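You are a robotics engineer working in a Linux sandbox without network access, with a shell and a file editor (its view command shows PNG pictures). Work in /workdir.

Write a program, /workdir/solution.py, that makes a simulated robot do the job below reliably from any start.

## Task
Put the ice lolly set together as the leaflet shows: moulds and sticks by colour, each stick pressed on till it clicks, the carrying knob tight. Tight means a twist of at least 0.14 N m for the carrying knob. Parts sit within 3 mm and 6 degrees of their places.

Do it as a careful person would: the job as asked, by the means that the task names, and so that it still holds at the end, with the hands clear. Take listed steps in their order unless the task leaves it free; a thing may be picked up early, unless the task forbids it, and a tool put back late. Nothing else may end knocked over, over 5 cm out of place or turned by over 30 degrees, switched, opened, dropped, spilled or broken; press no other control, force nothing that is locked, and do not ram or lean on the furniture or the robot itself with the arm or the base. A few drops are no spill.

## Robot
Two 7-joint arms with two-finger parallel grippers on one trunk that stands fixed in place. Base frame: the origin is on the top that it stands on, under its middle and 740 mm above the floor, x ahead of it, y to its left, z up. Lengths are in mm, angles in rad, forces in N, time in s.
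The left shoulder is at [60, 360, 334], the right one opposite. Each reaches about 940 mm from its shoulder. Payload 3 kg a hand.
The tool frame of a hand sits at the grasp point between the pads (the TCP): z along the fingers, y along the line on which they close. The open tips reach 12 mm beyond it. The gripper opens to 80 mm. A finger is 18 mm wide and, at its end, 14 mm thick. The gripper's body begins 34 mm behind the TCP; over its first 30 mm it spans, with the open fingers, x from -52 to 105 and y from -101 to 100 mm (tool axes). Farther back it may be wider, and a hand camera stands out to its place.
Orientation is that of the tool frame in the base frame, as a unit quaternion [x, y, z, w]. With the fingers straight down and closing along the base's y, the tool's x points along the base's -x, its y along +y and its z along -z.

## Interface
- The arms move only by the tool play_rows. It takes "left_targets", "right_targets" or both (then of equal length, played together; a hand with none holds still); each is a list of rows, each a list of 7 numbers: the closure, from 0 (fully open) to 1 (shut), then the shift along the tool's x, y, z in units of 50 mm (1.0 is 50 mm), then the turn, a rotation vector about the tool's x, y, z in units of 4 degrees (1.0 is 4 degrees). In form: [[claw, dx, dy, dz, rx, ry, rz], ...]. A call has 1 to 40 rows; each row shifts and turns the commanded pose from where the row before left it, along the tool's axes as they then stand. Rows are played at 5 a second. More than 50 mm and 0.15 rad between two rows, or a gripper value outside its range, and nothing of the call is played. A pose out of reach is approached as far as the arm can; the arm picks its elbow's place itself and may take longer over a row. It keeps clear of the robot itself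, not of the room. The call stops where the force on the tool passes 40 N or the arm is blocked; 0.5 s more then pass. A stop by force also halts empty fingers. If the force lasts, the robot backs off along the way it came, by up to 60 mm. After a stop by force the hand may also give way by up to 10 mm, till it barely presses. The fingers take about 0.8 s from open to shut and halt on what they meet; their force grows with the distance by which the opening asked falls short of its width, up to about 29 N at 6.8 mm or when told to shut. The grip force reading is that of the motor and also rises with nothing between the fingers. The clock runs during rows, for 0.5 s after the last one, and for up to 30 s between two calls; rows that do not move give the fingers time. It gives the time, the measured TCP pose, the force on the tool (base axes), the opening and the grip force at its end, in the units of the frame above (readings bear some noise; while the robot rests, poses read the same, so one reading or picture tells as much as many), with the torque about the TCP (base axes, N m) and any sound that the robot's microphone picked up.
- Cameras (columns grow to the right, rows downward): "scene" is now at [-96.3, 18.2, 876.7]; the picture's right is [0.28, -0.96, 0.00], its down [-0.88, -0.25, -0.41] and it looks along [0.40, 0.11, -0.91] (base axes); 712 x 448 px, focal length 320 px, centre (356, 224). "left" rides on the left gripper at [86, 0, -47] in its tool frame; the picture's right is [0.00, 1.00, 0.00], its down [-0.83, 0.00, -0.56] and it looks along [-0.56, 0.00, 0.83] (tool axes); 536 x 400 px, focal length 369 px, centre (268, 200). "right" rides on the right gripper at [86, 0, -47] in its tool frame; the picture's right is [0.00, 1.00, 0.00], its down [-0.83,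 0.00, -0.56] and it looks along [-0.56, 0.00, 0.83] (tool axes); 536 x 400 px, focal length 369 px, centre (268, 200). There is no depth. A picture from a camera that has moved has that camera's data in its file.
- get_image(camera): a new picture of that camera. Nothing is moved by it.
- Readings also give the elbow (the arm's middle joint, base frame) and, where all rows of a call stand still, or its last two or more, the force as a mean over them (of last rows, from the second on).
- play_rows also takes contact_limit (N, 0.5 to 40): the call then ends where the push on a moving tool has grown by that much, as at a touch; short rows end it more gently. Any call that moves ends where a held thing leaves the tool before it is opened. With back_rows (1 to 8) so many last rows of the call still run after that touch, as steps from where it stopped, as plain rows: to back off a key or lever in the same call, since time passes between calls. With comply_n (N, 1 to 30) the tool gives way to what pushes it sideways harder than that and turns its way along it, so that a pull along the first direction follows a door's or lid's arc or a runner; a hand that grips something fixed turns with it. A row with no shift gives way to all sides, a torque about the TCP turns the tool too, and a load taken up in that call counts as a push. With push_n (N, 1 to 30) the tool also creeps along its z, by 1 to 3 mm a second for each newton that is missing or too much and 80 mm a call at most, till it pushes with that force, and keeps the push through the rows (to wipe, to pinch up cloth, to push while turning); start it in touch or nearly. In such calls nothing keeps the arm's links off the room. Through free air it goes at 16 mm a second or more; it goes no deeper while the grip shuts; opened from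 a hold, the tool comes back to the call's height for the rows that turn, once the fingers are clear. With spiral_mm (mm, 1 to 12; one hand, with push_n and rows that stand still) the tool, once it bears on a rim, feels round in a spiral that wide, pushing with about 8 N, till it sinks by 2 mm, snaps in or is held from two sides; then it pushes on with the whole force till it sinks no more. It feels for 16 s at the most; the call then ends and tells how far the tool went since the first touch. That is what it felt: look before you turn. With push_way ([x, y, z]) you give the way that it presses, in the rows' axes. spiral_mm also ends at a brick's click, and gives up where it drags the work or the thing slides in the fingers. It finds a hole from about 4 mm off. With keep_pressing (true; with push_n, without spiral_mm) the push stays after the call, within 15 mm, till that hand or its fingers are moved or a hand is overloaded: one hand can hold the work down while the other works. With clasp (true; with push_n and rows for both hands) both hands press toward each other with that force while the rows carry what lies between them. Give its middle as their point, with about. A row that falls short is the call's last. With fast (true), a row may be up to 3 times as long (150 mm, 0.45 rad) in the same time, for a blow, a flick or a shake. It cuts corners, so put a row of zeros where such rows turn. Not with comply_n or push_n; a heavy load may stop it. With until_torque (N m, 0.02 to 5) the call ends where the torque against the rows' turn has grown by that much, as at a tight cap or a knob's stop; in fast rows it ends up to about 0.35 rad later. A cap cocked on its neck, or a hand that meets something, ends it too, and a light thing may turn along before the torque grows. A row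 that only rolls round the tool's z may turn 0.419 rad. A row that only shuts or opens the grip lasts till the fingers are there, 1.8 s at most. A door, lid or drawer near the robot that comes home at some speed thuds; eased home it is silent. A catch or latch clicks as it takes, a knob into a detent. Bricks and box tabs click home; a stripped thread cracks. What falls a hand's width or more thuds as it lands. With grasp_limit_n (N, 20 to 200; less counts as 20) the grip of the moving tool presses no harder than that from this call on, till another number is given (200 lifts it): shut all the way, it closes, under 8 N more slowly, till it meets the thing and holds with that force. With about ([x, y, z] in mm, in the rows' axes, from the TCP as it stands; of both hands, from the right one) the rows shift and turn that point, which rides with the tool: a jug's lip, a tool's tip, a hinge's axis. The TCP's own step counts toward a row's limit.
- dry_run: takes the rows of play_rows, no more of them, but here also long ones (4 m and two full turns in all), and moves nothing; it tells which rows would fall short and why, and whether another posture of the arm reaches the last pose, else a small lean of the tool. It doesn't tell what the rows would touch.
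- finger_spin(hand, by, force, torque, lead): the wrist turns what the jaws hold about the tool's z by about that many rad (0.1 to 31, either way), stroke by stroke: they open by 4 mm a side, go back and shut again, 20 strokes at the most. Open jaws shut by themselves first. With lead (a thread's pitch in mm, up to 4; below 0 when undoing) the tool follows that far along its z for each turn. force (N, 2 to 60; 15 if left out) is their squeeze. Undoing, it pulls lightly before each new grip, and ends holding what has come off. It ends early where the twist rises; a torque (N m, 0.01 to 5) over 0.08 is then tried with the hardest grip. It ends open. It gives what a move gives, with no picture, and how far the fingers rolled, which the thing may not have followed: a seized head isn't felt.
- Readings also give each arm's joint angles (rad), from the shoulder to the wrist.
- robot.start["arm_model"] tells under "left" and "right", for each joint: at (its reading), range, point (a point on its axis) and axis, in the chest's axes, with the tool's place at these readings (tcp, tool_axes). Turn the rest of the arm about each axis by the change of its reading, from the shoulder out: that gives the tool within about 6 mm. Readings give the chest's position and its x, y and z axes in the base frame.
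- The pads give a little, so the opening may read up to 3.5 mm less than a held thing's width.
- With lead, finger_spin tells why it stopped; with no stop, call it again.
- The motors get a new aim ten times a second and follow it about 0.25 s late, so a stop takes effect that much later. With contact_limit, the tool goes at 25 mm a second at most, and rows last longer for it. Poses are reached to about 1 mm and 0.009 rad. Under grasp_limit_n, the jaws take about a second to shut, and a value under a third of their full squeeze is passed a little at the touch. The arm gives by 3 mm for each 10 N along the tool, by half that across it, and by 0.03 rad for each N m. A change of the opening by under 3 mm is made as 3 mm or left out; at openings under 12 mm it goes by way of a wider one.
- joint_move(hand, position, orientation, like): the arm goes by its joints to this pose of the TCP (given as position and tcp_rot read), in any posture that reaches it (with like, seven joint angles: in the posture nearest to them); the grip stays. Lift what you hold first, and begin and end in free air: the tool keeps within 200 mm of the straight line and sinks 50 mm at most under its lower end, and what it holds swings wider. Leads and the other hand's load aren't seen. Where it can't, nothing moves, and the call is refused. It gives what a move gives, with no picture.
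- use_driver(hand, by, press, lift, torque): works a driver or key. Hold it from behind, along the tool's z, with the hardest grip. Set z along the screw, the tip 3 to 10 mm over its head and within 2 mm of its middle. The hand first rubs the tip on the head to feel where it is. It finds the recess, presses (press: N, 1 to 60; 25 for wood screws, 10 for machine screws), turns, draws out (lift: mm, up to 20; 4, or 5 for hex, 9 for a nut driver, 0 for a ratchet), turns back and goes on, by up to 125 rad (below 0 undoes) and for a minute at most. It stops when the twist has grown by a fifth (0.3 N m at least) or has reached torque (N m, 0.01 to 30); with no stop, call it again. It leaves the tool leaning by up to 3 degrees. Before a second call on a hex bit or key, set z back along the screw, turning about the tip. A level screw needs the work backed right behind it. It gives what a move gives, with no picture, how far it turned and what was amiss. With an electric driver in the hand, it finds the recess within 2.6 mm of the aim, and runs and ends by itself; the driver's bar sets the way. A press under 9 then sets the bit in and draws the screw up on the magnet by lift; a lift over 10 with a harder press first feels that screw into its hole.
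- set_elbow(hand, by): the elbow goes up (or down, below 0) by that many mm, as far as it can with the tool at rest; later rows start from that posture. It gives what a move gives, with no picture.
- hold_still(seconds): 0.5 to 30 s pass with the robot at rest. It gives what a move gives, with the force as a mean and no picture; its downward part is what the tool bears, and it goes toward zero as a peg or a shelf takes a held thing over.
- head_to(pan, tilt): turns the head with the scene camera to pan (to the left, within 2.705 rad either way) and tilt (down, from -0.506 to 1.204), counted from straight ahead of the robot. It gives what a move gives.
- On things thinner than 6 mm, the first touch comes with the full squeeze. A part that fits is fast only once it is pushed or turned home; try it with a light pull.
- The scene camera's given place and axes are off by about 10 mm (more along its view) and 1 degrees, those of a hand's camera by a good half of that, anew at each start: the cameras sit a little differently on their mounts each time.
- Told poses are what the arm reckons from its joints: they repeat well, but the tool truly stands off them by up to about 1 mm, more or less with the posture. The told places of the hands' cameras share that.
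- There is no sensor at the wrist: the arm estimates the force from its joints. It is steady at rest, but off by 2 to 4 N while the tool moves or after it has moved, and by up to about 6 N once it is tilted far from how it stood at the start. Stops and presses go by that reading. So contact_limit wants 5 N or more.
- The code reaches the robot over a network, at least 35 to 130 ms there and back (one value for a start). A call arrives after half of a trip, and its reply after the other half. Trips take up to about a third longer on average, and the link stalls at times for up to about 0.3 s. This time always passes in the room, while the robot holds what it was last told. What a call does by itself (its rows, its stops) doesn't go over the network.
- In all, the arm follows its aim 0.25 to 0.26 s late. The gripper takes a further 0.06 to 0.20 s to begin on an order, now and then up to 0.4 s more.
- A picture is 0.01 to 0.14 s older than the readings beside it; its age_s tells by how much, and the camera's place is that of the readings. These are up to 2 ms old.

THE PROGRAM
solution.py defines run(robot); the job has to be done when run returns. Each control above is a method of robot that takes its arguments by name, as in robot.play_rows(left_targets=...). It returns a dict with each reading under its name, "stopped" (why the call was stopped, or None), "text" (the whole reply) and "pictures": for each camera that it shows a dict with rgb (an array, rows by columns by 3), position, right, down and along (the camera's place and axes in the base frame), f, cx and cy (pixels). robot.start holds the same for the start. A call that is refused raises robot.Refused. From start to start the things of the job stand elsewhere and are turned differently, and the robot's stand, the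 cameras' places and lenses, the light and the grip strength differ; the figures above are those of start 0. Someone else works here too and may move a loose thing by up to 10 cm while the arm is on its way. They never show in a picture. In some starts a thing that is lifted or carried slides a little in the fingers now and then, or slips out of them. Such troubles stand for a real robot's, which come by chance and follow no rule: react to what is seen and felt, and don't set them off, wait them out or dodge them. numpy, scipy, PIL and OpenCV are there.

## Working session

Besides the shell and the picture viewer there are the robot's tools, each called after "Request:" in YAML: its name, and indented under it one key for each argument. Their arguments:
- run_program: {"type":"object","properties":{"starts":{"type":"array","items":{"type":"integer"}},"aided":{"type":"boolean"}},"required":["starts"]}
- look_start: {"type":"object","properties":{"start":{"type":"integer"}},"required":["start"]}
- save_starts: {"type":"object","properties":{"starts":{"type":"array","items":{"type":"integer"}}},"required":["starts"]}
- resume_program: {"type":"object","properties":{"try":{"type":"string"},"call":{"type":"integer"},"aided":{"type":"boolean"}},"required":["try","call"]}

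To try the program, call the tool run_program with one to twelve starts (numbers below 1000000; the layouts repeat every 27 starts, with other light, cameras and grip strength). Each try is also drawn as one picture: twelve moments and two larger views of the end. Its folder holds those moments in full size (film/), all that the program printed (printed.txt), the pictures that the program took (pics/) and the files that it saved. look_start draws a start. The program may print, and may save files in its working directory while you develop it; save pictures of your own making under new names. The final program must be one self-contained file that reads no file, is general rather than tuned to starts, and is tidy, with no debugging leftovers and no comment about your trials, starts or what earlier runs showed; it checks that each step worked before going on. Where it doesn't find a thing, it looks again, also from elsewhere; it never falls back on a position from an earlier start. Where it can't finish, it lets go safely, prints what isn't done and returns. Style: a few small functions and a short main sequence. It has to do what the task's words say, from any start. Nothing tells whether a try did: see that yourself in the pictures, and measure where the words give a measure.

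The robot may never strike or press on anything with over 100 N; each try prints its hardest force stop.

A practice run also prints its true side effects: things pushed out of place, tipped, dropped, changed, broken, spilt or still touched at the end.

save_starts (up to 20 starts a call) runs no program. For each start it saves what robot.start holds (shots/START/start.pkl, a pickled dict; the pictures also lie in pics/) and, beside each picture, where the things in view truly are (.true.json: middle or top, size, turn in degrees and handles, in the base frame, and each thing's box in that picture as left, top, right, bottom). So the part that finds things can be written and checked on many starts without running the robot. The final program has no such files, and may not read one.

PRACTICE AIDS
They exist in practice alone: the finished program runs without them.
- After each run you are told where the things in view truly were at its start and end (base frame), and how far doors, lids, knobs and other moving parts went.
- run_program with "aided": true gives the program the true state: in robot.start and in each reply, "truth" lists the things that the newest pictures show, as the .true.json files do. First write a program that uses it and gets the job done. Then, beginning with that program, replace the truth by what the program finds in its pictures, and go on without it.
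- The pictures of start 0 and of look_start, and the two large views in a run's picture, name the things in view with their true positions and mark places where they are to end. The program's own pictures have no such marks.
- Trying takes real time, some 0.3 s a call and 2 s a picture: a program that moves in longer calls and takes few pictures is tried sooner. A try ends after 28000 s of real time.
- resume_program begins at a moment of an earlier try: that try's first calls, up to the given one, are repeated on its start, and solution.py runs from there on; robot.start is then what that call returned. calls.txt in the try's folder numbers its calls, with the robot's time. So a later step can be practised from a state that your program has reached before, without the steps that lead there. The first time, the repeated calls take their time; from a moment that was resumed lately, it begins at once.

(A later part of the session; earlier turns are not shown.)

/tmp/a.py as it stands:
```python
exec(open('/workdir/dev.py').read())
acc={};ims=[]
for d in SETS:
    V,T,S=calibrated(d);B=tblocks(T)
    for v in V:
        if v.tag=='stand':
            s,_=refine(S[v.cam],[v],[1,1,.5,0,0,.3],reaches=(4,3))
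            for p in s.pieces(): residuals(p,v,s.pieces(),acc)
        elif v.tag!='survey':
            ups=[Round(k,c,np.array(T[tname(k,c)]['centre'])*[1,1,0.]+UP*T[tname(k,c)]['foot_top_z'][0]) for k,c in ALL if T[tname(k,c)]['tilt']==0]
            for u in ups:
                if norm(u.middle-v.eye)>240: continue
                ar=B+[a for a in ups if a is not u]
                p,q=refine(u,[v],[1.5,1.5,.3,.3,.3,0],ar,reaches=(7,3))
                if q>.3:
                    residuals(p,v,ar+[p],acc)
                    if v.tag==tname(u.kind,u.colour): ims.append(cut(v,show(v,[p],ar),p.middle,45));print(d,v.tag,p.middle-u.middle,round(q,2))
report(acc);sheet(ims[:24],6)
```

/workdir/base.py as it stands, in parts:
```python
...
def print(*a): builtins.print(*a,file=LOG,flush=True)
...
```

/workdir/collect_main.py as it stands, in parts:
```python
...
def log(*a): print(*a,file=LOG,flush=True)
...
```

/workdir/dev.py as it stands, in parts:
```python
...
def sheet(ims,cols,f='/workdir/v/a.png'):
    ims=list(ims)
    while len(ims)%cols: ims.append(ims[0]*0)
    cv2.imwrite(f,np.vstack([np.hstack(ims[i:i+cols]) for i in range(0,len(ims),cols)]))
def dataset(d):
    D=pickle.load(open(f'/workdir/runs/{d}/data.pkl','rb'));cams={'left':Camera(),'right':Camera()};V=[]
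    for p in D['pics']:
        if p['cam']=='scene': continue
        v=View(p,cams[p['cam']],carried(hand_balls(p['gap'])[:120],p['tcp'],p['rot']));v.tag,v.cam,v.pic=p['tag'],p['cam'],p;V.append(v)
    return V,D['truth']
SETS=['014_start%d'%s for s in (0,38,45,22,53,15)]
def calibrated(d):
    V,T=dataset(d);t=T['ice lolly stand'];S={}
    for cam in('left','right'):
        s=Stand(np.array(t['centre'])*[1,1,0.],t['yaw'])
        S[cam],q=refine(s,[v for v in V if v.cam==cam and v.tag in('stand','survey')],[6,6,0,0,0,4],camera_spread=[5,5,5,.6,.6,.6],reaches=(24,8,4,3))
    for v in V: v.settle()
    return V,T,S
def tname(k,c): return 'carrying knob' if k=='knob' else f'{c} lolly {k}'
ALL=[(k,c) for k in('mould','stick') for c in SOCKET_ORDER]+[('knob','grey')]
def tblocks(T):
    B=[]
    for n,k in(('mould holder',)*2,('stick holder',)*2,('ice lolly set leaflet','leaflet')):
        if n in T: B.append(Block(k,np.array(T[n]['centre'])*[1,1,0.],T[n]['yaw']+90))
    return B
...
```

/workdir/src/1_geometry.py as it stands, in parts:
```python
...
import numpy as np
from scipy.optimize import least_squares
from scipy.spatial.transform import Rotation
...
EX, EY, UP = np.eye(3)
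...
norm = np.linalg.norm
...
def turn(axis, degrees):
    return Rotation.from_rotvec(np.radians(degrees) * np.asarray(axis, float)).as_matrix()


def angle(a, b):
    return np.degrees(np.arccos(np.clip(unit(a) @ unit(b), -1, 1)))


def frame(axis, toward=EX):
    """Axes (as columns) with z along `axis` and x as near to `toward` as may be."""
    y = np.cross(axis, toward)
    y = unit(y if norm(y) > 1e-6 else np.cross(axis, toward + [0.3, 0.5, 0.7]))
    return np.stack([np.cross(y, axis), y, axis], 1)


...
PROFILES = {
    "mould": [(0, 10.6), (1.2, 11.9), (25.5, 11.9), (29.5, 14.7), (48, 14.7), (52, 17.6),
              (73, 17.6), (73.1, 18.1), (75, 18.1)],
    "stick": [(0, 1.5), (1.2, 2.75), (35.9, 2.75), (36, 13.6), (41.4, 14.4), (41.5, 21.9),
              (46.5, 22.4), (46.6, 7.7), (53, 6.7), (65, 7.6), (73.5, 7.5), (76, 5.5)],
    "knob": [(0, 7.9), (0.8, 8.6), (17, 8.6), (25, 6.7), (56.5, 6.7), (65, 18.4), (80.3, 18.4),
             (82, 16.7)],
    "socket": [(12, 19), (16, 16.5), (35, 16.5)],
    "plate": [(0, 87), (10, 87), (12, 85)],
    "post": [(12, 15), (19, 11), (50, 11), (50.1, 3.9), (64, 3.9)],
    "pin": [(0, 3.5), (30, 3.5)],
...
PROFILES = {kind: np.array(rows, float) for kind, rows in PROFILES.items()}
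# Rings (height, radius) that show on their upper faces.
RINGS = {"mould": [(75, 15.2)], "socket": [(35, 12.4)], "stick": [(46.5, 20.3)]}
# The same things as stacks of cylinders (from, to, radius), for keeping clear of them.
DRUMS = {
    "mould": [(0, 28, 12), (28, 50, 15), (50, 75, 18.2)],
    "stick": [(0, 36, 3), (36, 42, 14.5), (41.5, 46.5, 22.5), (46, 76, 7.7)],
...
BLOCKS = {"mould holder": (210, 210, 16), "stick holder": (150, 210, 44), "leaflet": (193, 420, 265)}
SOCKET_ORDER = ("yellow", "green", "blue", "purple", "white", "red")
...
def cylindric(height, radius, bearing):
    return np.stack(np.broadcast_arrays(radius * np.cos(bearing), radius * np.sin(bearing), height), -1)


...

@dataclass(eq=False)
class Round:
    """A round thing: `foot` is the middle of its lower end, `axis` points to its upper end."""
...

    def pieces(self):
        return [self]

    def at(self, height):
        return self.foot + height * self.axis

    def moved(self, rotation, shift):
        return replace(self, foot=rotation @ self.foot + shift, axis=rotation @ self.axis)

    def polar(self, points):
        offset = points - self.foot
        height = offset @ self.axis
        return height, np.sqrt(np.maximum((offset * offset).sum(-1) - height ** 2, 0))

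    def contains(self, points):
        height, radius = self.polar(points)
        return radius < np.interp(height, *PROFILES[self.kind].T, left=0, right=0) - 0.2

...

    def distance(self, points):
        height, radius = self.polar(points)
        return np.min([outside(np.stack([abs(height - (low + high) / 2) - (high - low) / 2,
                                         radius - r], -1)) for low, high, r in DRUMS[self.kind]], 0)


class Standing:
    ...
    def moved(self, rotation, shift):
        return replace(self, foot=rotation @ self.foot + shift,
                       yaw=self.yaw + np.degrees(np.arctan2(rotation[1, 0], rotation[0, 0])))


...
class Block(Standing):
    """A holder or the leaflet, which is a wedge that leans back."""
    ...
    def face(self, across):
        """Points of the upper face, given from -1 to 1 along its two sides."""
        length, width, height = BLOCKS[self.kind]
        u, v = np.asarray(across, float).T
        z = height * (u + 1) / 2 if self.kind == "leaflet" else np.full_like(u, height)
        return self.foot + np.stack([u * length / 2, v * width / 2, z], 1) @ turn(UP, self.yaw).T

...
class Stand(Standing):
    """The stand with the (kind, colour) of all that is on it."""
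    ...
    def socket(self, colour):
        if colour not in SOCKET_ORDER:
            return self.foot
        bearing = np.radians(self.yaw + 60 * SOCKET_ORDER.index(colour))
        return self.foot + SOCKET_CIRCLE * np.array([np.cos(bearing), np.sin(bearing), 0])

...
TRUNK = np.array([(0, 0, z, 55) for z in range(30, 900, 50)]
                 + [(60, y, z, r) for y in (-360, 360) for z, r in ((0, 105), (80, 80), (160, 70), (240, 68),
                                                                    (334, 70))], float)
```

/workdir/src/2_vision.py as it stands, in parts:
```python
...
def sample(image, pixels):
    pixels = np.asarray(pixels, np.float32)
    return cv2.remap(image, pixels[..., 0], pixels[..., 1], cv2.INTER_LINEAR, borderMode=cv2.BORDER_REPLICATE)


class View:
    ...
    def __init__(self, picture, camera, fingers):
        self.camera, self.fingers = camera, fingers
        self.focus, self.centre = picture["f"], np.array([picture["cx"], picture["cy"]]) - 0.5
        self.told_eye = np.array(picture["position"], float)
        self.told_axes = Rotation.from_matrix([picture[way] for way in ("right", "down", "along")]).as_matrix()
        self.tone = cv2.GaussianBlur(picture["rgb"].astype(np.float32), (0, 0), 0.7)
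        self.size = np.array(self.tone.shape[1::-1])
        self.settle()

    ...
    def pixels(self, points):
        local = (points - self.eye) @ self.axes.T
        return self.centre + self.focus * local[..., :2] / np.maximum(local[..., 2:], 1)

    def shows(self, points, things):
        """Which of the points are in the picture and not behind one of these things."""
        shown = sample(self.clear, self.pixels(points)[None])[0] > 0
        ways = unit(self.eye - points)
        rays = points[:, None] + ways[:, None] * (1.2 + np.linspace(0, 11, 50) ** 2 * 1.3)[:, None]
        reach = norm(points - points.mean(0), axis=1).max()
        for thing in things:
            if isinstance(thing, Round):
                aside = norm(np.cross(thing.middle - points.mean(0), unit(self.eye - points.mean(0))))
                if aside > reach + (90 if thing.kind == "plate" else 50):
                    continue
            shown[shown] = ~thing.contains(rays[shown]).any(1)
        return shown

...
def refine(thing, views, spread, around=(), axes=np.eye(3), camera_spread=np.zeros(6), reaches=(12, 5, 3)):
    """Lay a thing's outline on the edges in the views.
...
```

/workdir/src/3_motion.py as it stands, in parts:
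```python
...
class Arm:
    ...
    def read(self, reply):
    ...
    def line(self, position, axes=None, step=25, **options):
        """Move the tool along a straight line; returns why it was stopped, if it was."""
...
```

View /workdir/v/a.png

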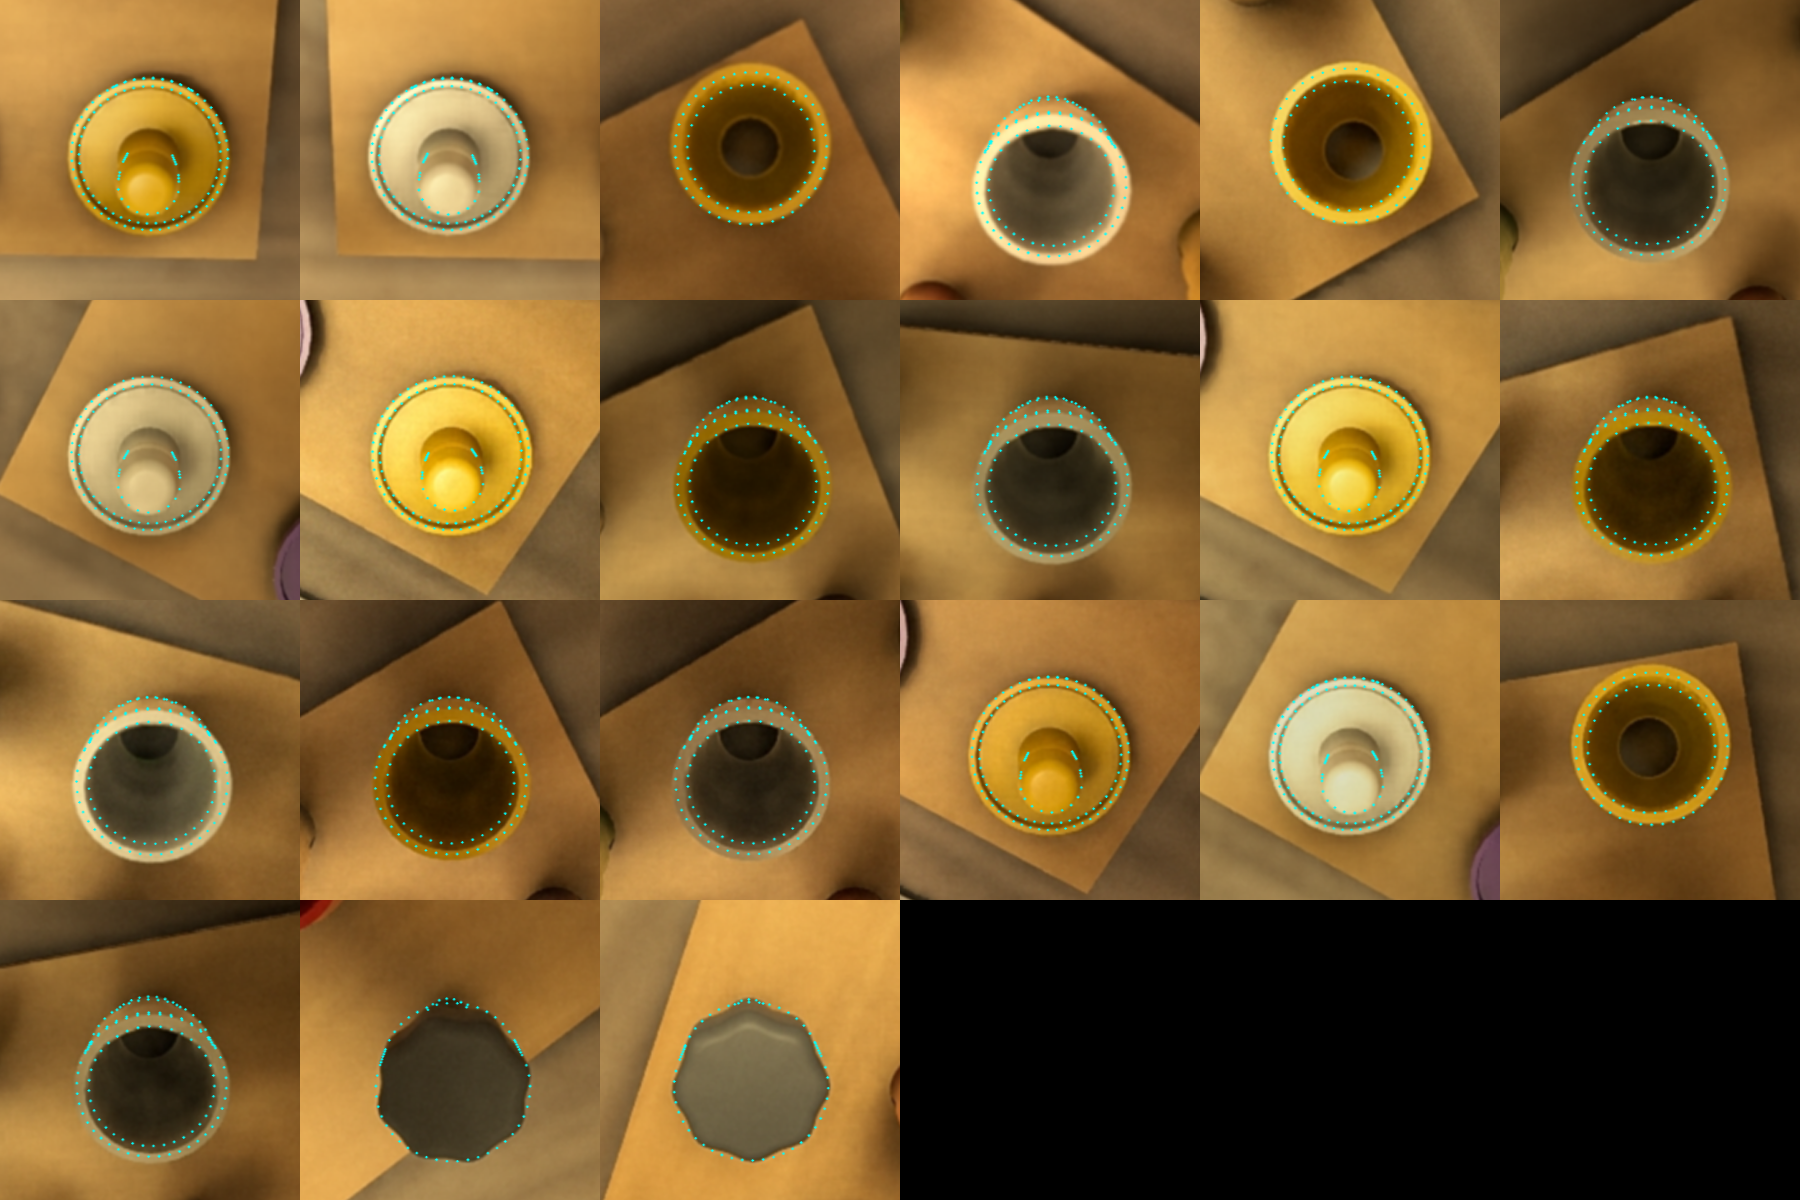

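```bash
cd /workdir; python - <<'E'
s=open('src/1_geometry.py').read()
s=s.replace('''(25.5, 11.9), (29.5, 14.7), (48, 14.7), (52, 17.6),
              (73, 17.6), (73.1, 18.1), (75, 18.1)],''','''(25.5, 11.9), (29.5, 14.9), (48, 14.9), (52, 17.9),
              (73, 17.9), (73.1, 18.8), (75, 18.8)],''').replace('(75, 15.2)','(75, 15.9)')
s=s.replace('[(12, 19), (16, 16.5), (35, 16.5)]','[(13.5, 18.6), (17, 16.5), (35, 16.6)]').replace('(35, 12.4)','(34, 12.3)')
s=s.replace('[(0, 87), (10, 87), (12, 85)]','[(0, 86.6), (10, 86.6), (12, 85)]').replace('[(12, 15), (19, 11), (50, 11), (50.1, 3.9), (64, 3.9)]','[(12.8, 15.5), (19, 10.8), (50.4, 10.8), (50.5, 3.9), (64, 3.9)]')
open('src/1_geometry.py','w').write(s)
E
python /tmp/a.py | grep -v -E "^014.*stick|^knob|^stick"
```

```text
014_start0 yellow lolly mould [ 0.11 -0.2   0.45] 0.55
014_start0 white lolly mould [0.11 1.15 0.56] 0.54
014_start38 yellow lolly mould [0.03 1.14 0.44] 0.66
014_start38 white lolly mould [0.63 0.23 0.48] 0.58
014_start45 yellow lolly mould [ 0.35 -0.89  0.27] 0.58
014_start45 white lolly mould [ 1.6  -0.66  0.54] 0.57
014_start22 yellow lolly mould [-0.08  0.05  0.49] 0.54
014_start22 white lolly mould [-0.73  0.47  0.6 ] 0.6
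014_start53 yellow lolly mould [-0.15 -0.26  0.21] 0.63
014_start53 white lolly mould [-0.16 -0.31  0.36] 0.58
014_start15 yellow lolly mould [ 1.93 -0.67  0.36] 0.7
014_start15 white lolly mould [ 1.29 -0.48  0.33] 0.62
014_start15 carrying knob [ 1.63 -0.68 -0.07] 0.49
014_start15 carrying knob [ 1.84 -0.01 -0.18] 0.4
mould rim 29.5 14.9 n 1089 clar 0.39 dh,dr [0.32 0.24] mad 0.43
mould rim 52.0 17.9 n 1205 clar 0.43 dh,dr [0.03 0.18] mad 0.23
mould rim 73.1 18.8 n 1289 clar 0.70 dh,dr [0.81 0.01] mad 0.47
mould rim 75.0 15.9 n 2294 clar 0.87 dh,dr [0.19 0.02] mad 0.21
mould rim 75.0 18.8 n 2693 clar 0.80 dh,dr [-0.12  0.16] mad 0.24
mould side 1.2 11.9 n 238 clar 0.69 dh,dr [0.   0.17] mad 0.23
mould side 29.5 14.9 n 357 clar 0.54 dh,dr [-0.    0.14] mad 0.18
mould side 48.0 14.9 n 35 clar 0.27 dh,dr [-0.   0.2] mad 0.21
mould side 52.0 17.9 n 621 clar 0.65 dh,dr [-0.    0.11] mad 0.22
plate rim 0.0 86.6 n 47 clar 0.17 dh,dr [ 0.06 -0.22] mad 0.72
plate rim 10.0 86.6 n 1436 clar 0.65 dh,dr [ 1.12 -0.81] mad 0.63
plate rim 12.0 85.0 n 95 clar 0.41 dh,dr [0.5  0.35] mad 0.50
plate side 0.0 86.6 n 52 clar 0.41 dh,dr [-0.    0.22] mad 0.50
post rim 12.8 15.5 n 968 clar 0.93 dh,dr [0.22 0.01] mad 0.15
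post rim 50.4 10.8 n 878 clar 0.74 dh,dr [ 0.2  -0.12] mad 0.25
post rim 64.0 3.9 n 324 clar 0.61 dh,dr [ 0.08 -0.28] mad 0.82
post side 19.0 10.8 n 858 clar 0.47 dh,dr [-0.   -0.05] mad 0.56
post side 50.5 3.9 n 350 clar 0.67 dh,dr [-0.    0.08] mad 0.31
socket rim 13.5 18.6 n 5590 clar 0.87 dh,dr [-0.05 -0.01] mad 0.22
socket rim 34.0 12.3 n 4996 clar 0.86 dh,dr [-0.1   0.01] mad 0.18
socket rim 35.0 16.6 n 8377 clar 0.84 dh,dr [ 0.05 -0.02] mad 0.24
socket side 17.0 16.5 n 2912 clar 0.75 dh,dr [ 0.   -0.11] mad 0.43
```

```bash
cd /workdir; python - <<'E'
s=open('src/1_geometry.py').read()
a=s.index('    "mould": [(0, 10.6)');b=s.index('    "stick": [(0, 1.5)')
s=s[:a]+'''    "mould": [(0, 10.7), (1.2, 12), (25.5, 12), (29.5, 15), (48, 15), (52, 18), (73.4, 18), (73.5, 19),
              (75, 19)],
'''+s[b:]
s=s.replace('(75, 15.9)','(75, 16)').replace('(50, 75, 18.2)','(50, 75, 18.6)').replace('[(0, 86.6), (10, 86.6), (12, 85)]','[(0, 86.6), (10, 86.4), (12, 85)]')
open('src/1_geometry.py','w').write(s)
E
cat > /tmp/a.py <<'E'
exec(open('/workdir/dev.py').read())
rng=np.random.default_rng(0);acc={}
def surf(p,n=150):
    pr=PROFILES[p.kind];s=np.append(0,np.cumsum(norm(np.diff(pr,axis=0),axis=1)*(pr[1:,1]+pr[:-1,1])));t=rng.uniform(0,s[-1],n)
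    h,r=np.interp(t,s,pr[:,0]),np.interp(t,s,pr[:,1])
    return p.foot+cylindric(h,np.maximum(r-2.5,0),rng.uniform(0,7,n))@frame(p.axis).T
for d in SETS:
    V,T,S=calibrated(d);B=tblocks(T)
    ups=[Round(k,c,np.array(T[tname(k,c)]['centre'])*[1,1,0.]+UP*T[tname(k,c)]['foot_top_z'][0]) for k,c in ALL if T[tname(k,c)]['tilt']==0]
    cast={}
    for v in V:
        L=np.log(v.tone+10)
        if v.cam not in cast: cast[v.cam]=np.median((L-L[...,1:2]).reshape(-1,3),0)
        L=L-cast[v.cam];F=np.stack([L[...,0]-L[...,1],L[...,1]-L[...,2],L[...,1]-np.median(L[...,1])],-1).astype(np.float32)
        pieces=S[v.cam].pieces();al=B+ups+pieces
        def add(key,P,me):
            m=v.shows(P,[a for a in al if a is not me])
            if m.any(): acc.setdefault(key,[]).append(sample(F,v.pixels(P[m])[None])[0])
        for u in ups+[p for p in pieces if p.kind in('socket','post')]:
            P=surf(u)
            if u.kind=='socket': P=u.foot+cylindric(34,14.5,rng.uniform(0,7,40))
            add((u.colour,u.kind),P,u)
        for b in B: add(('_',b.kind),b.face(rng.uniform(-.95,.95,(300,2)))+UP*.5,b)
        add(('_','table'),rng.uniform([120,-500,0],[420,500,0],(400,3)),None)
        add(('_','plate'),S[v.cam].foot+cylindric(12.2,rng.uniform(20,82,100),rng.uniform(0,7,100)),None)
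acc={k:np.vstack(a) for k,a in acc.items()};pickle.dump(acc,open('/tmp/col.pkl','wb'))
ims=[]
for k in sorted(acc):
    a=acc[k];print(k,len(a),*[np.percentile(a[:,i],[10,50,90]) for i in range(3)])
    im=np.zeros((300,300,3),np.uint8);xy=(a[:,:2]*[75,-75]+[130,170]).astype(int).clip(0,299)
    im[xy[:,1],xy[:,0]]=cv2.applyColorMap(np.clip(a[:,2]*80+160,0,255).astype(np.uint8)[None],cv2.COLORMAP_JET)[0]
    for g in(-1,0,1): cv2.line(im,(130+75*g,0),(130+75*g,299),(90,90,90));cv2.line(im,(0,170+75*g),(299,170+75*g),(90,90,90))
    cv2.putText(im,' '.join(k),(3,14),0,.5,(255,255,255),1);ims.append(im)
sheet(ims,7)
E
python /tmp/a.py
```

```text
('_', 'leaflet') 4252 [-0.13 -0.1  -0.04] [-0.18 -0.14 -0.07] [-0.21  0.34  0.46]
('_', 'mould holder') 9792 [0.03 0.09 0.14] [0.14 0.25 0.31] [-0.26  0.17  0.44]
('_', 'plate') 4573 [-0.22 -0.1  -0.03] [-0.4  -0.1  -0.03] [-0.19  0.34  0.72]
('_', 'stick holder') 8615 [0.03 0.08 0.12] [0.17 0.24 0.31] [-0.16  0.2   0.38]
('_', 'table') 8874 [-0.01  0.02  0.05] [-0.02  0.01  0.04] [-0.35 -0.04  0.15]
('blue', 'mould') 5500 [-0.87 -0.15  0.05] [-0.77 -0.27  0.07] [-1.38 -0.44  0.02]
('blue', 'socket') 2687 [-0.65 -0.5  -0.33] [-0.63 -0.57 -0.47] [-0.34 -0.1   0.26]
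('blue', 'stick') 4131 [-0.77 -0.59 -0.41] [-0.71 -0.63 -0.53] [-0.72 -0.3   0.03]
('green', 'mould') 5754 [-1.05 -0.33 -0.03] [0.34 0.52 0.76] [-0.92 -0.27  0.15]
('green', 'socket') 2760 [-0.8  -0.64 -0.43] [0.17 0.37 0.55] [-0.04  0.19  0.46]
('green', 'stick') 3305 [-0.89 -0.74 -0.5 ] [0.3  0.54 0.75] [-0.45  0.    0.3 ]
('grey', 'knob') 788 [-0.12 -0.09  0.09] [-0.15 -0.12  0.11] [-0.89 -0.27  0.07]
('grey', 'post') 9936 [-0.12 -0.09 -0.03] [-0.16 -0.11 -0.  ] [-0.93 -0.45  0.09]
('purple', 'mould') 4631 [0.16 0.27 0.49] [-1.05 -0.46  0.08] [-1.93 -0.63 -0.09]
('purple', 'socket') 2675 [0.08 0.22 0.33] [-0.82 -0.69 -0.52] [-0.6  -0.35  0.13]
('purple', 'stick') 4453 [0.08 0.27 0.41] [-0.89 -0.71 -0.52] [-1.18 -0.52  0.01]
('red', 'mould') 5545 [0.28 0.54 1.42] [-0.28  0.27  0.4 ] [-2.21 -0.61 -0.07]
('red', 'socket') 2656 [0.45 0.73 1.03] [-0.12 -0.05  0.04] [-0.8  -0.52 -0.1 ]
('white', 'mould') 4570 [-0.12 -0.03  0.1 ] [-0.11  0.03  0.25] [-0.53  0.02  0.47]
('white', 'socket') 2651 [-0.2  -0.13 -0.08] [-0.24 -0.15 -0.08] [0.35 0.55 0.73]
('white', 'stick') 2498 [-0.19 -0.1  -0.03] [-0.2  -0.1  -0.01] [0.03 0.39 0.6 ]
('yellow', 'mould') 3655 [0.01 0.16 0.22] [0.53 0.92 1.61] [-0.87 -0.17  0.34]
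('yellow', 'socket') 2764 [-0.13 -0.03  0.08] [0.26 0.6  1.42] [0.19 0.44 0.64]
('yellow', 'stick') 3275 [-0.1   0.05  0.17] [0.28 1.   1.92] [-0.18  0.26  0.54]
```

View /workdir/v/a.png

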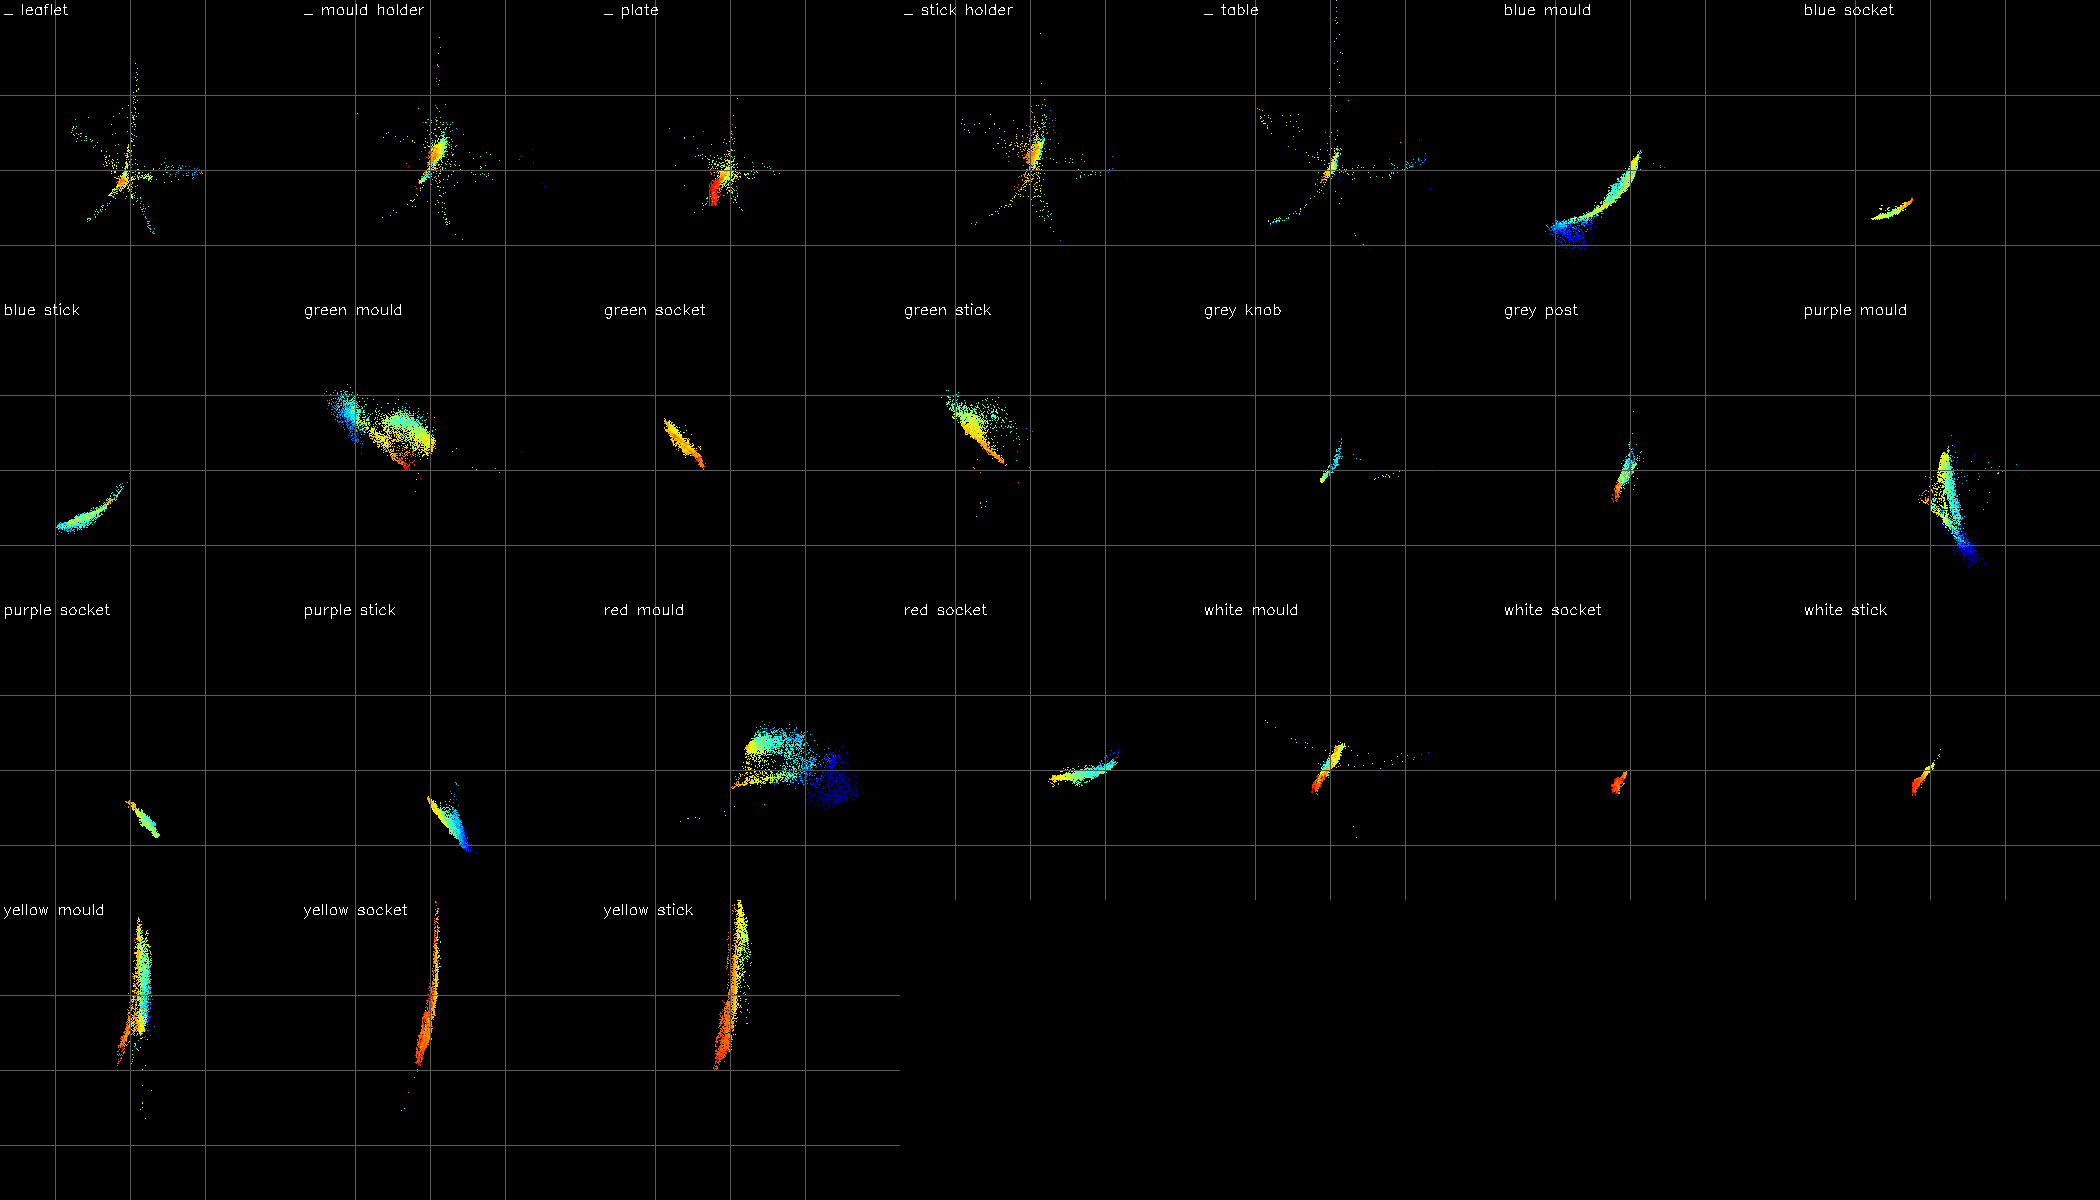

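```bash
cd /workdir; python - <<'E'
s=open('src/1_geometry.py').read()
s=s.replace('''    def distance(self, points):
        height, radius = self.polar(points)
''','''    def patches(self):
        """(colour, points, weight): where its colour is to be seen, and where not."""
        profile = PROFILES[self.kind]
        heights = np.linspace(profile[0, 0] + 3, profile[-1, 0] - 3, 54)
        if self.kind == "stick":
            heights[::3] = 44
        radii, bearings = np.interp(heights, *profile.T), np.arange(54) * 2.4
        inner = cylindric(heights, np.maximum(radii - 3, 0), bearings)
        outer = cylindric(heights.mean() + 1.2 * (heights - heights.mean()), radii + 8, bearings)
        return [(self.colour, self.foot + points @ frame(self.axis).T, weight)
                for points, weight in ((inner, 1), (outer, -0.6))]

    def distance(self, points):
        height, radius = self.polar(points)
''')
s=s.replace('''    def contains(self, points):
        return self.distance(points) <''','''    def patches(self):
        steps = np.linspace(-1, 1, 14)
        border = np.array([pair for end, step in product((-1, 1), steps) for pair in ((end, step), (step, end))])
        margin = 24 / np.array(BLOCKS[self.kind][:2])
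        inner, outer = self.face(border * (1 - margin)), self.face(border * (1 + margin))
        colour = "white" if self.kind == "leaflet" else "wood"
        return [(colour, inner[inner[:, 2] < 90], 1), (colour, outer[outer[:, 2] < 90], -1)]

    def contains(self, points):
        return self.distance(points) <''')
s=s.replace('''    def pieces(self):
        return ([Round("plate"''','''    def patches(self):
        ring = cylindric(32, 14.5, np.arange(8) * np.pi / 4)
        return [(colour, self.socket(colour) + ring, 0.2) for colour in SOCKET_ORDER if colour != "white"]

    def pieces(self):
        return ([Round("plate"''')
open('src/1_geometry.py','w').write(s)
s=open('src/2_vision.py').read()
s=s.replace('''@dataclass
class Camera:''','''# Each colour as a line, from pale to deep, in (log red/green, log green/blue) beside the table's colour.
HUES = {"table": ((0.01, 0.0), (0.02, 0.03)), "wood": ((0.04, 0.18), (0.13, 0.3)),
        "neutral": ((-0.1, -0.12), (-0.2, -0.3)), "yellow": ((-0.03, 0.45), (0.2, 2)),
        "red": ((0.35, 0.05), (1.6, -0.1)), "purple": ((0.05, -0.42), (0.6, -1.1)),
        "blue": ((-0.3, -0.42), (-1, -0.8)), "green": ((-0.25, 0.25), (-1.2, 0.8))}


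def hue_tables():
    """For each colour, how likely a pixel is of it, over a grid of hues from -2 to 2."""
    grid = np.stack(np.meshgrid(*[np.linspace(-2, 2, 201)] * 2), -1)
    odds = {}
    for colour, (pale, deep) in HUES.items():
        way = np.subtract(deep, pale)
        share = np.clip((grid - pale) @ way / (way @ way), 0, 1)
        odds[colour] = np.exp(-norm(grid - pale - share[..., None] * way, axis=-1) / 0.04)
    return {colour: (odd / sum(odds.values())).astype(np.float32) for colour, odd in odds.items()}


HUE_TABLES = hue_tables()


@dataclass
class Camera:''')
s=s.replace('''        self.size = np.array(self.tone.shape[1::-1])
''','''        shade = np.log(self.tone + 10)
        hue = shade[..., :2] - shade[..., 1:]
        if camera.cast is None:
            camera.cast = np.median(hue, (0, 1))
        self.hue, self.light = hue - camera.cast, shade[..., 1] - np.median(shade[..., 1])
''')
s=s.replace('''    def shows(self''','''    def coloured(self, colour):
        """How likely each pixel is of this colour."""
        odds = sample(HUE_TABLES.get(colour, HUE_TABLES["neutral"]), (self.hue + 2) * 50)
        if colour == "white":
            odds *= np.interp(self.light, (-0.3, 0.2), (0.55, 1))
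        if colour == "grey":
            odds *= np.interp(self.light, (0, 0.35), (1, 0.2))
        return odds

    def shows(self''')
s+='''

class Volume:
    """The colours that some views agree on, on a grid over the table."""
    CORNER, EXTENT = np.array([-40.0, -680, 0]), np.array([760, 1400, 104])

    def __init__(self, views, step):
        self.views, self.step, self.known = views, step, {}
        ticks = [np.arange(low, low + size + 1, step, dtype=np.float32) for low, size in zip(self.CORNER, self.EXTENT)]
        self.points = np.stack(np.meshgrid(*ticks, indexing="ij"), -1)
        self.shape = self.points.shape[:3]
        self.pixels = [view.pixels(self.points.reshape(self.shape[0], -1, 3)).astype(np.float32) for view in views]
        self.count = sum(sample(view.clear, pixels) for view, pixels in zip(views, self.pixels))

    def of(self, colour):
        if colour not in self.known:
            total = sum(sample(cv2.GaussianBlur(view.coloured(colour), (0, 0), self.step / 4) * view.clear, pixels)
                        for view, pixels in zip(self.views, self.pixels))
            self.known[colour] = (total / (self.count + np.float32(0.5))).reshape(self.shape)
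        return self.known[colour]

    def spots(self, colour, taken):
        """The grid cells (as flat indices) with the most marked patches of a colour, away from taken places."""
        size = 8 / self.step
        dense = gaussian_filter(self.of(colour)[..., :int(90 / self.step)], size).max(2)
        marked = dense - 0.7 * gaussian_filter(dense, 4 * size)
        marked[taken(self.points[:, :, 3])] = -1
        return np.argsort(-marked.ravel())[:1200]

    def search(self, candidates, cells=None, count=4):
        """Slide the candidates, given about the origin, over the table; returns the best fits that differ."""
        cells = np.arange(self.shape[0] * self.shape[1]) if cells is None else cells
        strides = np.array([self.shape[1] * self.shape[2], self.shape[2], 1])
        scores = np.zeros((len(candidates), len(cells)), np.float32)
        for score, candidate in zip(scores, candidates):
            for colour, points, weight in candidate.patches():
                offsets = np.round(points / self.step).astype(int)
                offsets[:, 2] = offsets[:, 2].clip(0, self.shape[2] - 1)
                places = cells * self.shape[2] + (offsets @ strides)[:, None]
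                score += weight * self.of(colour).take(places, mode="clip").mean(0)
        shifts = self.points[:, :, 0].reshape(-1, 3)[cells]
        ways = np.array([getattr(candidate, "axis", UP) for candidate in candidates])
        found = []
        for _ in range(count):
            best, cell = np.unravel_index(scores.argmax(), scores.shape)
            found.append((scores[best, cell], candidates[best].moved(np.eye(3), shifts[cell])))
            scores[np.ix_(ways @ ways[best] > 0.8, norm(shifts - shifts[cell], axis=1) < 25)] = -1
        return found


def resting(kind, colour, tilts):
    """A part over the origin, at these tilts and all bearings, at the heights that it may rest at."""
    profile = PROFILES[kind]
    candidates = []
    for tilt in tilts:
        lowest = (profile @ [np.cos(np.radians(tilt)), -np.sin(np.radians(tilt))]).min()
        for bearing in np.linspace(0, 360, max(1, round(18 * np.sin(np.radians(tilt)))), endpoint=False):
            axis = turn(UP, bearing) @ turn(EY, tilt) @ UP
            for floor in (0, 4, 8, 16) if tilt < 20 else (0, 8, 16, 44):
                candidates.append(Round(kind, colour, UP * (floor - lowest) - axis * [38, 38, 0], axis))
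    return candidates


def colour_share(part, views, around):
    """How much of what is to be seen of a part has its colour."""
    points = part.patches()[0][1]
    odds = [sample(view.coloured(part.colour), view.pixels(points)[None])[0][view.shows(points, around)]
            for view in views]
    return np.concatenate(odds).sum() / (sum(map(len, odds)) + 10)
'''
open('src/2_vision.py','w').write(s)
s=open('src/1_geometry.py').read()
s=s.replace("from scipy.optimize import least_squares","from scipy.ndimage import gaussian_filter")
open('src/1_geometry.py','w').write(s)
E
cat > /tmp/a.py <<'E'
exec(open('/workdir/dev.py').read())
for d in SETS:
    V,T=dataset(d);t=T['ice lolly stand'];t0=time.time();TB={b.kind:b for b in tblocks(T)}
    for cam in('left','right'):
        vol=Volume([v for v in V if v.cam==cam and v.tag=='survey'],8)
        r=vol.search([Stand(np.zeros(3),y) for y in range(0,360,8)],count=2)
        print(d,cam,'stand',r[0][1].foot[:2]-t['centre'][:2],round((r[0][1].yaw-t['yaw']+180)%360-180),'%.2f %.2f'%(r[0][0],r[1][0]),end=' | ')
        r=vol.search([Block('leaflet',np.zeros(3),y) for y in range(-20,21,5)],count=2)
        print('leaf',r[0][1].foot[:2],r[0][1].yaw,TB['leaflet'].foot[:2] if 'leaflet' in TB else '','%.2f %.2f'%(r[0][0],r[1][0]),round(time.time()-t0,1))
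    V,T,S=calibrated(d);W=[v for v in V if v.tag in('survey','stand')];vol=Volume(W,8);found=[]
    for k in BLOCKS:
        r=vol.search([Block(k,np.zeros(3),y) for y in (range(-20,21,5) if k=='leaflet' else range(-90,90,6))],count=2)
        b,q=refine(r[0][1],W[:3]+W[6:9],[6,6,0,0,0,3],S['left'].pieces()+found,reaches=(12,4));found.append(b)
        print('   ',k,b.foot[:2],round(b.yaw,1),(TB[k].foot[:2],TB[k].yaw) if k in TB else '','%.2f %.2f q %.2f'%(r[0][0],r[1][0],q),round(time.time()-t0,1))
E
python /tmp/a.py
```

```text
014_start0 left stand [-1. -3.] 1 0.56 0.32 | leaf [512.  56.] 0.0 [515.  60.] 0.64 0.39 0.1
014_start0 right stand [ 7. -3.] 1 0.64 0.30 | leaf [512.  56.] 0.0 [515.  60.] 0.53 0.44 0.3
    mould holder [292.61 304.2 ] -3.3 (array([294., 304.]), -4.0) 0.54 0.40 q 0.61 2.0
    stick holder [ 300.39 -184.37] -1.1 (array([ 300., -185.]), -1.0) 0.60 0.42 q 0.61 2.1
    leaflet [515.45  55.35] 0.1 (array([515.,  60.]), 0.0) 0.69 0.48 q 0.45 2.1
014_start38 left stand [-1. -7.] -2 0.53 0.27 | leaf [616. 104.] 0.0 [615. 110.] 0.58 0.43 0.1
014_start38 right stand [-1.  1.] -2 0.65 0.31 | leaf [616. 104.] 0.0 [615. 110.] 0.48 0.40 0.2
    mould holder [405.19 340.71] -90.0 (array([405., 340.]), 0.0) 0.67 0.43 q 0.73 1.8
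    stick holder [ 390.03 -119.95] 0.1 (array([ 390., -120.]), 0.0) 0.66 0.50 q 0.69 1.9
    leaflet [616.83 115.88] 0.0 (array([615., 110.]), 0.0) 0.69 0.51 q 0.62 2.0
014_start45 left stand [-6. 12.] -4 0.44 0.34 | leaf [552. -32.] 0.0 [565. -40.] 0.51 0.39 0.1
014_start45 right stand [2. 4.] 4 0.53 0.29 | leaf [560. -40.] 0.0 [565. -40.] 0.61 0.43 0.2
    mould holder [343.8 224.8] -4.9 (array([344., 224.]), -5.0) 0.59 0.47 q 0.66 1.7
    stick holder [ 340.76 -270.  ] 0.1 (array([ 340., -270.]), 0.0) 0.67 0.46 q 0.73 1.8
    leaflet [566.57 -43.56] 0.1 (array([565., -40.]), 0.0) 0.74 0.51 q 0.59 1.9
014_start22 left stand [-5. -2.] 0 0.49 0.30 | leaf [560. -32.] 0.0 [568. -23.] 0.52 0.42 0.1
014_start22 right stand [ 3. -2.] 0 0.61 0.30 | leaf [568. -24.] 0.0 [568. -23.] 0.64 0.46 0.2
    mould holder [329.31 224.77] 15.3 (array([329., 225.]), 15.0) 0.61 0.47 q 0.57 1.8
    stick holder [ 340.45 -270.03] 0.3 (array([ 340., -270.]), 0.0) 0.67 0.46 q 0.67 1.8
    leaflet [569.28 -28.41] 0.2 (array([568., -23.]), 0.0) 0.73 0.52 q 0.53 1.9
014_start53 left stand [-4.  4.] 2 0.49 0.26 | leaf [608.  64.] 0.0 [615.  60.] 0.58 0.47 0.1
014_start53 right stand [ 4. -4.] 2 0.56 0.30 | leaf [616.  48.] 0.0 [615.  60.] 0.53 0.45 0.2
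    mould holder [404.45 289.89] -89.8 (array([405., 290.]), 0.0) 0.70 0.46 q 0.71 1.8
    stick holder [ 390.5 -170.7] 0.1 (array([ 390., -170.]), 0.0) 0.65 0.51 q 0.75 1.9
    leaflet [616.56  56.54] 0.1 (array([615.,  60.]), 0.0) 0.69 0.53 q 0.64 1.9
014_start15 left stand [7. 5.] 2 0.60 0.26 | leaf [512.   8.] 0.0 [515.  10.] 0.61 0.42 0.1
014_start15 right stand [-1.  5.] 2 0.57 0.35 | leaf [512.  16.] 0.0 [515.  10.] 0.59 0.40 0.2
    mould holder [278.38 279.78] 9.8 (array([277., 280.]), 10.0) 0.60 0.40 q 0.69 1.6
    stick holder [ 288.95 -230.26] -1.4 (array([ 288., -230.]), -1.0) 0.60 0.44 q 0.73 1.7
    leaflet [516.71   5.24] 0.1 (array([515.,  10.]), 0.0) 0.72 0.48 q 0.52 1.8
```

```bash
cd /workdir; cat >> src/2_vision.py <<'E'


def find_part(kind, colour, volume, around):
    """The part as the views show it, with a score from 0 to 1 for how well it matches them."""
    rivals = [thing for thing in around if isinstance(thing, Round) and thing.colour == colour and thing.kind != "plate"]
    walls = [thing for thing in around if thing.kind == "leaflet"]

    def taken(points):
        near = [norm((points - thing.middle)[..., :2], axis=-1) < 20 for thing in rivals]
        near += [thing.distance(points) < 0 for thing in walls]
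        return np.any(near + [norm(points[..., :2] - ball[:2], axis=-1) < ball[3] for ball in TRUNK], 0)

    cells = volume.spots(colour, taken)
    best = 0.0, None
    for tilts in ((0,), (12, 30, 65, 82, 100, 119, 180)):
        for _, guess in volume.search(resting(kind, colour, tilts), cells, 3):
            views = sorted(volume.views, key=lambda view: -view.merit(guess.middle))[:5]
            part, edges = refine(guess, views, [3, 3, 3, 7, 7, 7], around, reaches=(12, 7, 3))
            score = edges * np.sqrt(colour_share(part, views, around))
            if DEBUG: print('      ', tilts[0], round(_, 2), guess.middle, guess.axis, '->', part.middle, part.axis, round(edges, 2), round(score, 2))
            best = max(best, (score, part), key=lambda pair: pair[0])
        if best[0] > 0.5:
            break
    return best
DEBUG=False
E
python - <<'E'
s=open('/workdir/src/2_vision.py').read()
s=s.replace('''    def coloured(self''','''    def merit(self, point):
        """How much of a thing at this point the picture tells."""
        near = self.pixels(point + 25 * np.vstack([np.eye(3), -np.eye(3)]))
        return sample(self.clear, near[None]).mean() / norm(point - self.eye)

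    def coloured(self''')
open('/workdir/src/2_vision.py','w').write(s)
E
cat >> dev.py <<'E'
def blocks(W,around):
    vol=Volume(W,8);found=[]
    for k in BLOCKS:
        r=vol.search([Block(k,np.zeros(3),y) for y in (range(-20,21,5) if k=='leaflet' else range(-90,90,6))],count=1)
        found.append(refine(r[0][1],[w for w in W if w.tag=='survey'],[6,6,0,0,0,3],around+found,reaches=(12,4))[0])
    return found
E
cat > /tmp/a.py <<'E'
exec(open('/workdir/dev.py').read())
ims=[];out={}
for d in SETS:
    V,T,S=calibrated(d);W=[v for v in V if v.tag in('survey','stand')];t0=time.time()
    B=blocks(W,S['left'].pieces());vol=Volume(W,4);found=[];print(d)
    for k,c in ALL:
        sc,p=find_part(k,c,vol,B+S['left'].pieces()+found);found.append(p);t=T[tname(k,c)]
        e=p.middle-t['centre'];tl=angle(p.axis,UP)
        if t['tilt'] or norm(e)>2.5 or sc<.45 or tl>3: print('  ',k,c,'%.2f'%sc,e,round(tl),t['tilt'],round(np.degrees(np.arctan2(p.axis[1],p.axis[0]))),t['yaw'],round(time.time()-t0,1))
    out[d]=B,found
pickle.dump(out,open('/tmp/found.pkl','wb'))
E
python /tmp/a.py
```

```text
014_start0
   mould green 0.34 [  53.24 -421.92    7.74] 172 0 -86 -94.0 2.2
   mould blue 0.37 [-0.56  1.35  2.36] 1 0 -81 -94.0 3.1
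   mould white 0.25 [ 111.9  -563.28   12.  ] 166 0 102 -94.0 4.6
   mould red 0.41 [-1.17  0.57  2.1 ] 1 0 -84 -94.0 5.3
   stick yellow 0.41 [ 0.43  1.59 -1.86] 1 0 -61 -91.0 6.1
   stick green 0.22 [-42.25 428.39  39.16] 171 0 -60 -91.0 6.9
   stick purple 0.52 [ 0.15  1.79 -1.01] 3 0 -83 -91.0 7.6
   stick white 0.14 [224.94 527.82  -0.49] 9 0 83 -91.0 8.3
   stick red 0.48 [-0.86  0.63 -0.83] 9 14 -174 -171.0 9.0
   knob grey 0.53 [-1.28  0.31  1.54] 98 97 -37 -138.0 9.7
014_start38
   mould green 0.43 [0.05 0.66 0.5 ] 0 0 155 -90.0 2.2
   mould blue 0.40 [-0.18  0.34  0.53] 1 0 60 -90.0 3.0
   mould purple 0.58 [ 3.7  -0.97  0.99] 6 0 155 -90.0 3.4
   mould white 0.23 [188.94 -28.29  -3.17] 15 0 146 -90.0 4.2
   stick yellow 0.57 [ 0.73  0.3  -0.47] 10 12 -1 -53.0 5.3
   stick blue 0.57 [-0.37  0.16  0.37] 119 119 179 -175.0 6.4
   stick red 0.62 [ 0.96 -0.3   0.84] 119 118 28 5.0 8.2
   knob grey 0.50 [ 0.01  0.7  -0.66] 101 100 15 58.0 8.8
014_start45
   mould blue 0.45 [-0.18  0.7   0.67] 0 0 164 -95.0 3.0
   mould white 0.23 [ 204.24 -220.01    0.17] 13 0 150 -95.0 4.5
   stick white 0.55 [ 1.76 -0.05  2.4 ] 120 119 42 -27.0 7.3
   stick red 0.67 [-0.35 -0.54 -0.04] 66 65 168 73.0 7.9
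   knob grey 0.62 [-0.65  0.94  1.35] 82 81 -50 130.0 8.5
014_start22
   mould blue 0.40 [-0.98  0.6   1.64] 1 0 -44 -75.0 2.9
   mould purple 0.40 [ 0.13 -1.02  1.38] 1 0 45 -75.0 3.5
   mould white 0.24 [222.35 -80.97 -10.  ] 18 0 -121 -75.0 4.4
   mould red 0.45 [ 0.54 -0.26  0.55] 1 0 -103 -75.0 5.1
   stick yellow 0.49 [-0.31  0.57  0.02] 4 0 -58 -90.0 5.7
   stick white 0.50 [ 0.94 -0.11  1.56] 122 119 161 -130.0 7.7
   stick red 0.52 [1.5  1.37 5.94] 122 118 -179 -158.0 8.3
   knob grey 0.47 [ 0.11 -1.37  0.68] 102 102 22 60.0 8.9
014_start53
   mould blue 0.41 [ -66.59 -322.96   10.89] 168 0 -108 -90.0 3.0
   mould purple 0.49 [-1.25  0.64  2.47] 1 0 -42 -90.0 3.7
   mould white 0.34 [ 198.21 -270.89  -18.37] 113 0 76 -90.0 4.6
   mould red 0.41 [-0.61 -0.56  1.63] 1 0 88 -90.0 5.2
   stick blue 0.27 [ 59.52 319.31  20.64] 26 0 -155 -90.0 6.7
   stick white 0.21 [ 25.07 284.75   3.03] 57 65 111 98.0 7.9
   stick red 0.60 [ 0.04 -0.82 -0.83] 119 118 -169 -146.0 8.5
   knob grey 0.45 [ 0.54 -0.33  1.58] 68 67 154 -49.0 9.2
014_start15
   mould green 0.42 [1.46 0.4  0.65] 1 0 -134 -80.0 2.2
   mould white 0.27 [147.44  26.56  43.79] 167 0 -86 -80.0 4.2
   stick yellow 0.61 [ 0.47 -0.91  0.46] 119 119 -160 -161.0 5.6
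   stick green 0.52 [-0.72  0.07 -1.73] 6 10 -178 108.0 6.0
   stick red 0.62 [-0.01  0.07 -2.43] 3 2 -61 156.0 7.7
   knob grey 0.41 [ 1.38  0.41 -0.19] 0 0 127 -80.0 8.3
```

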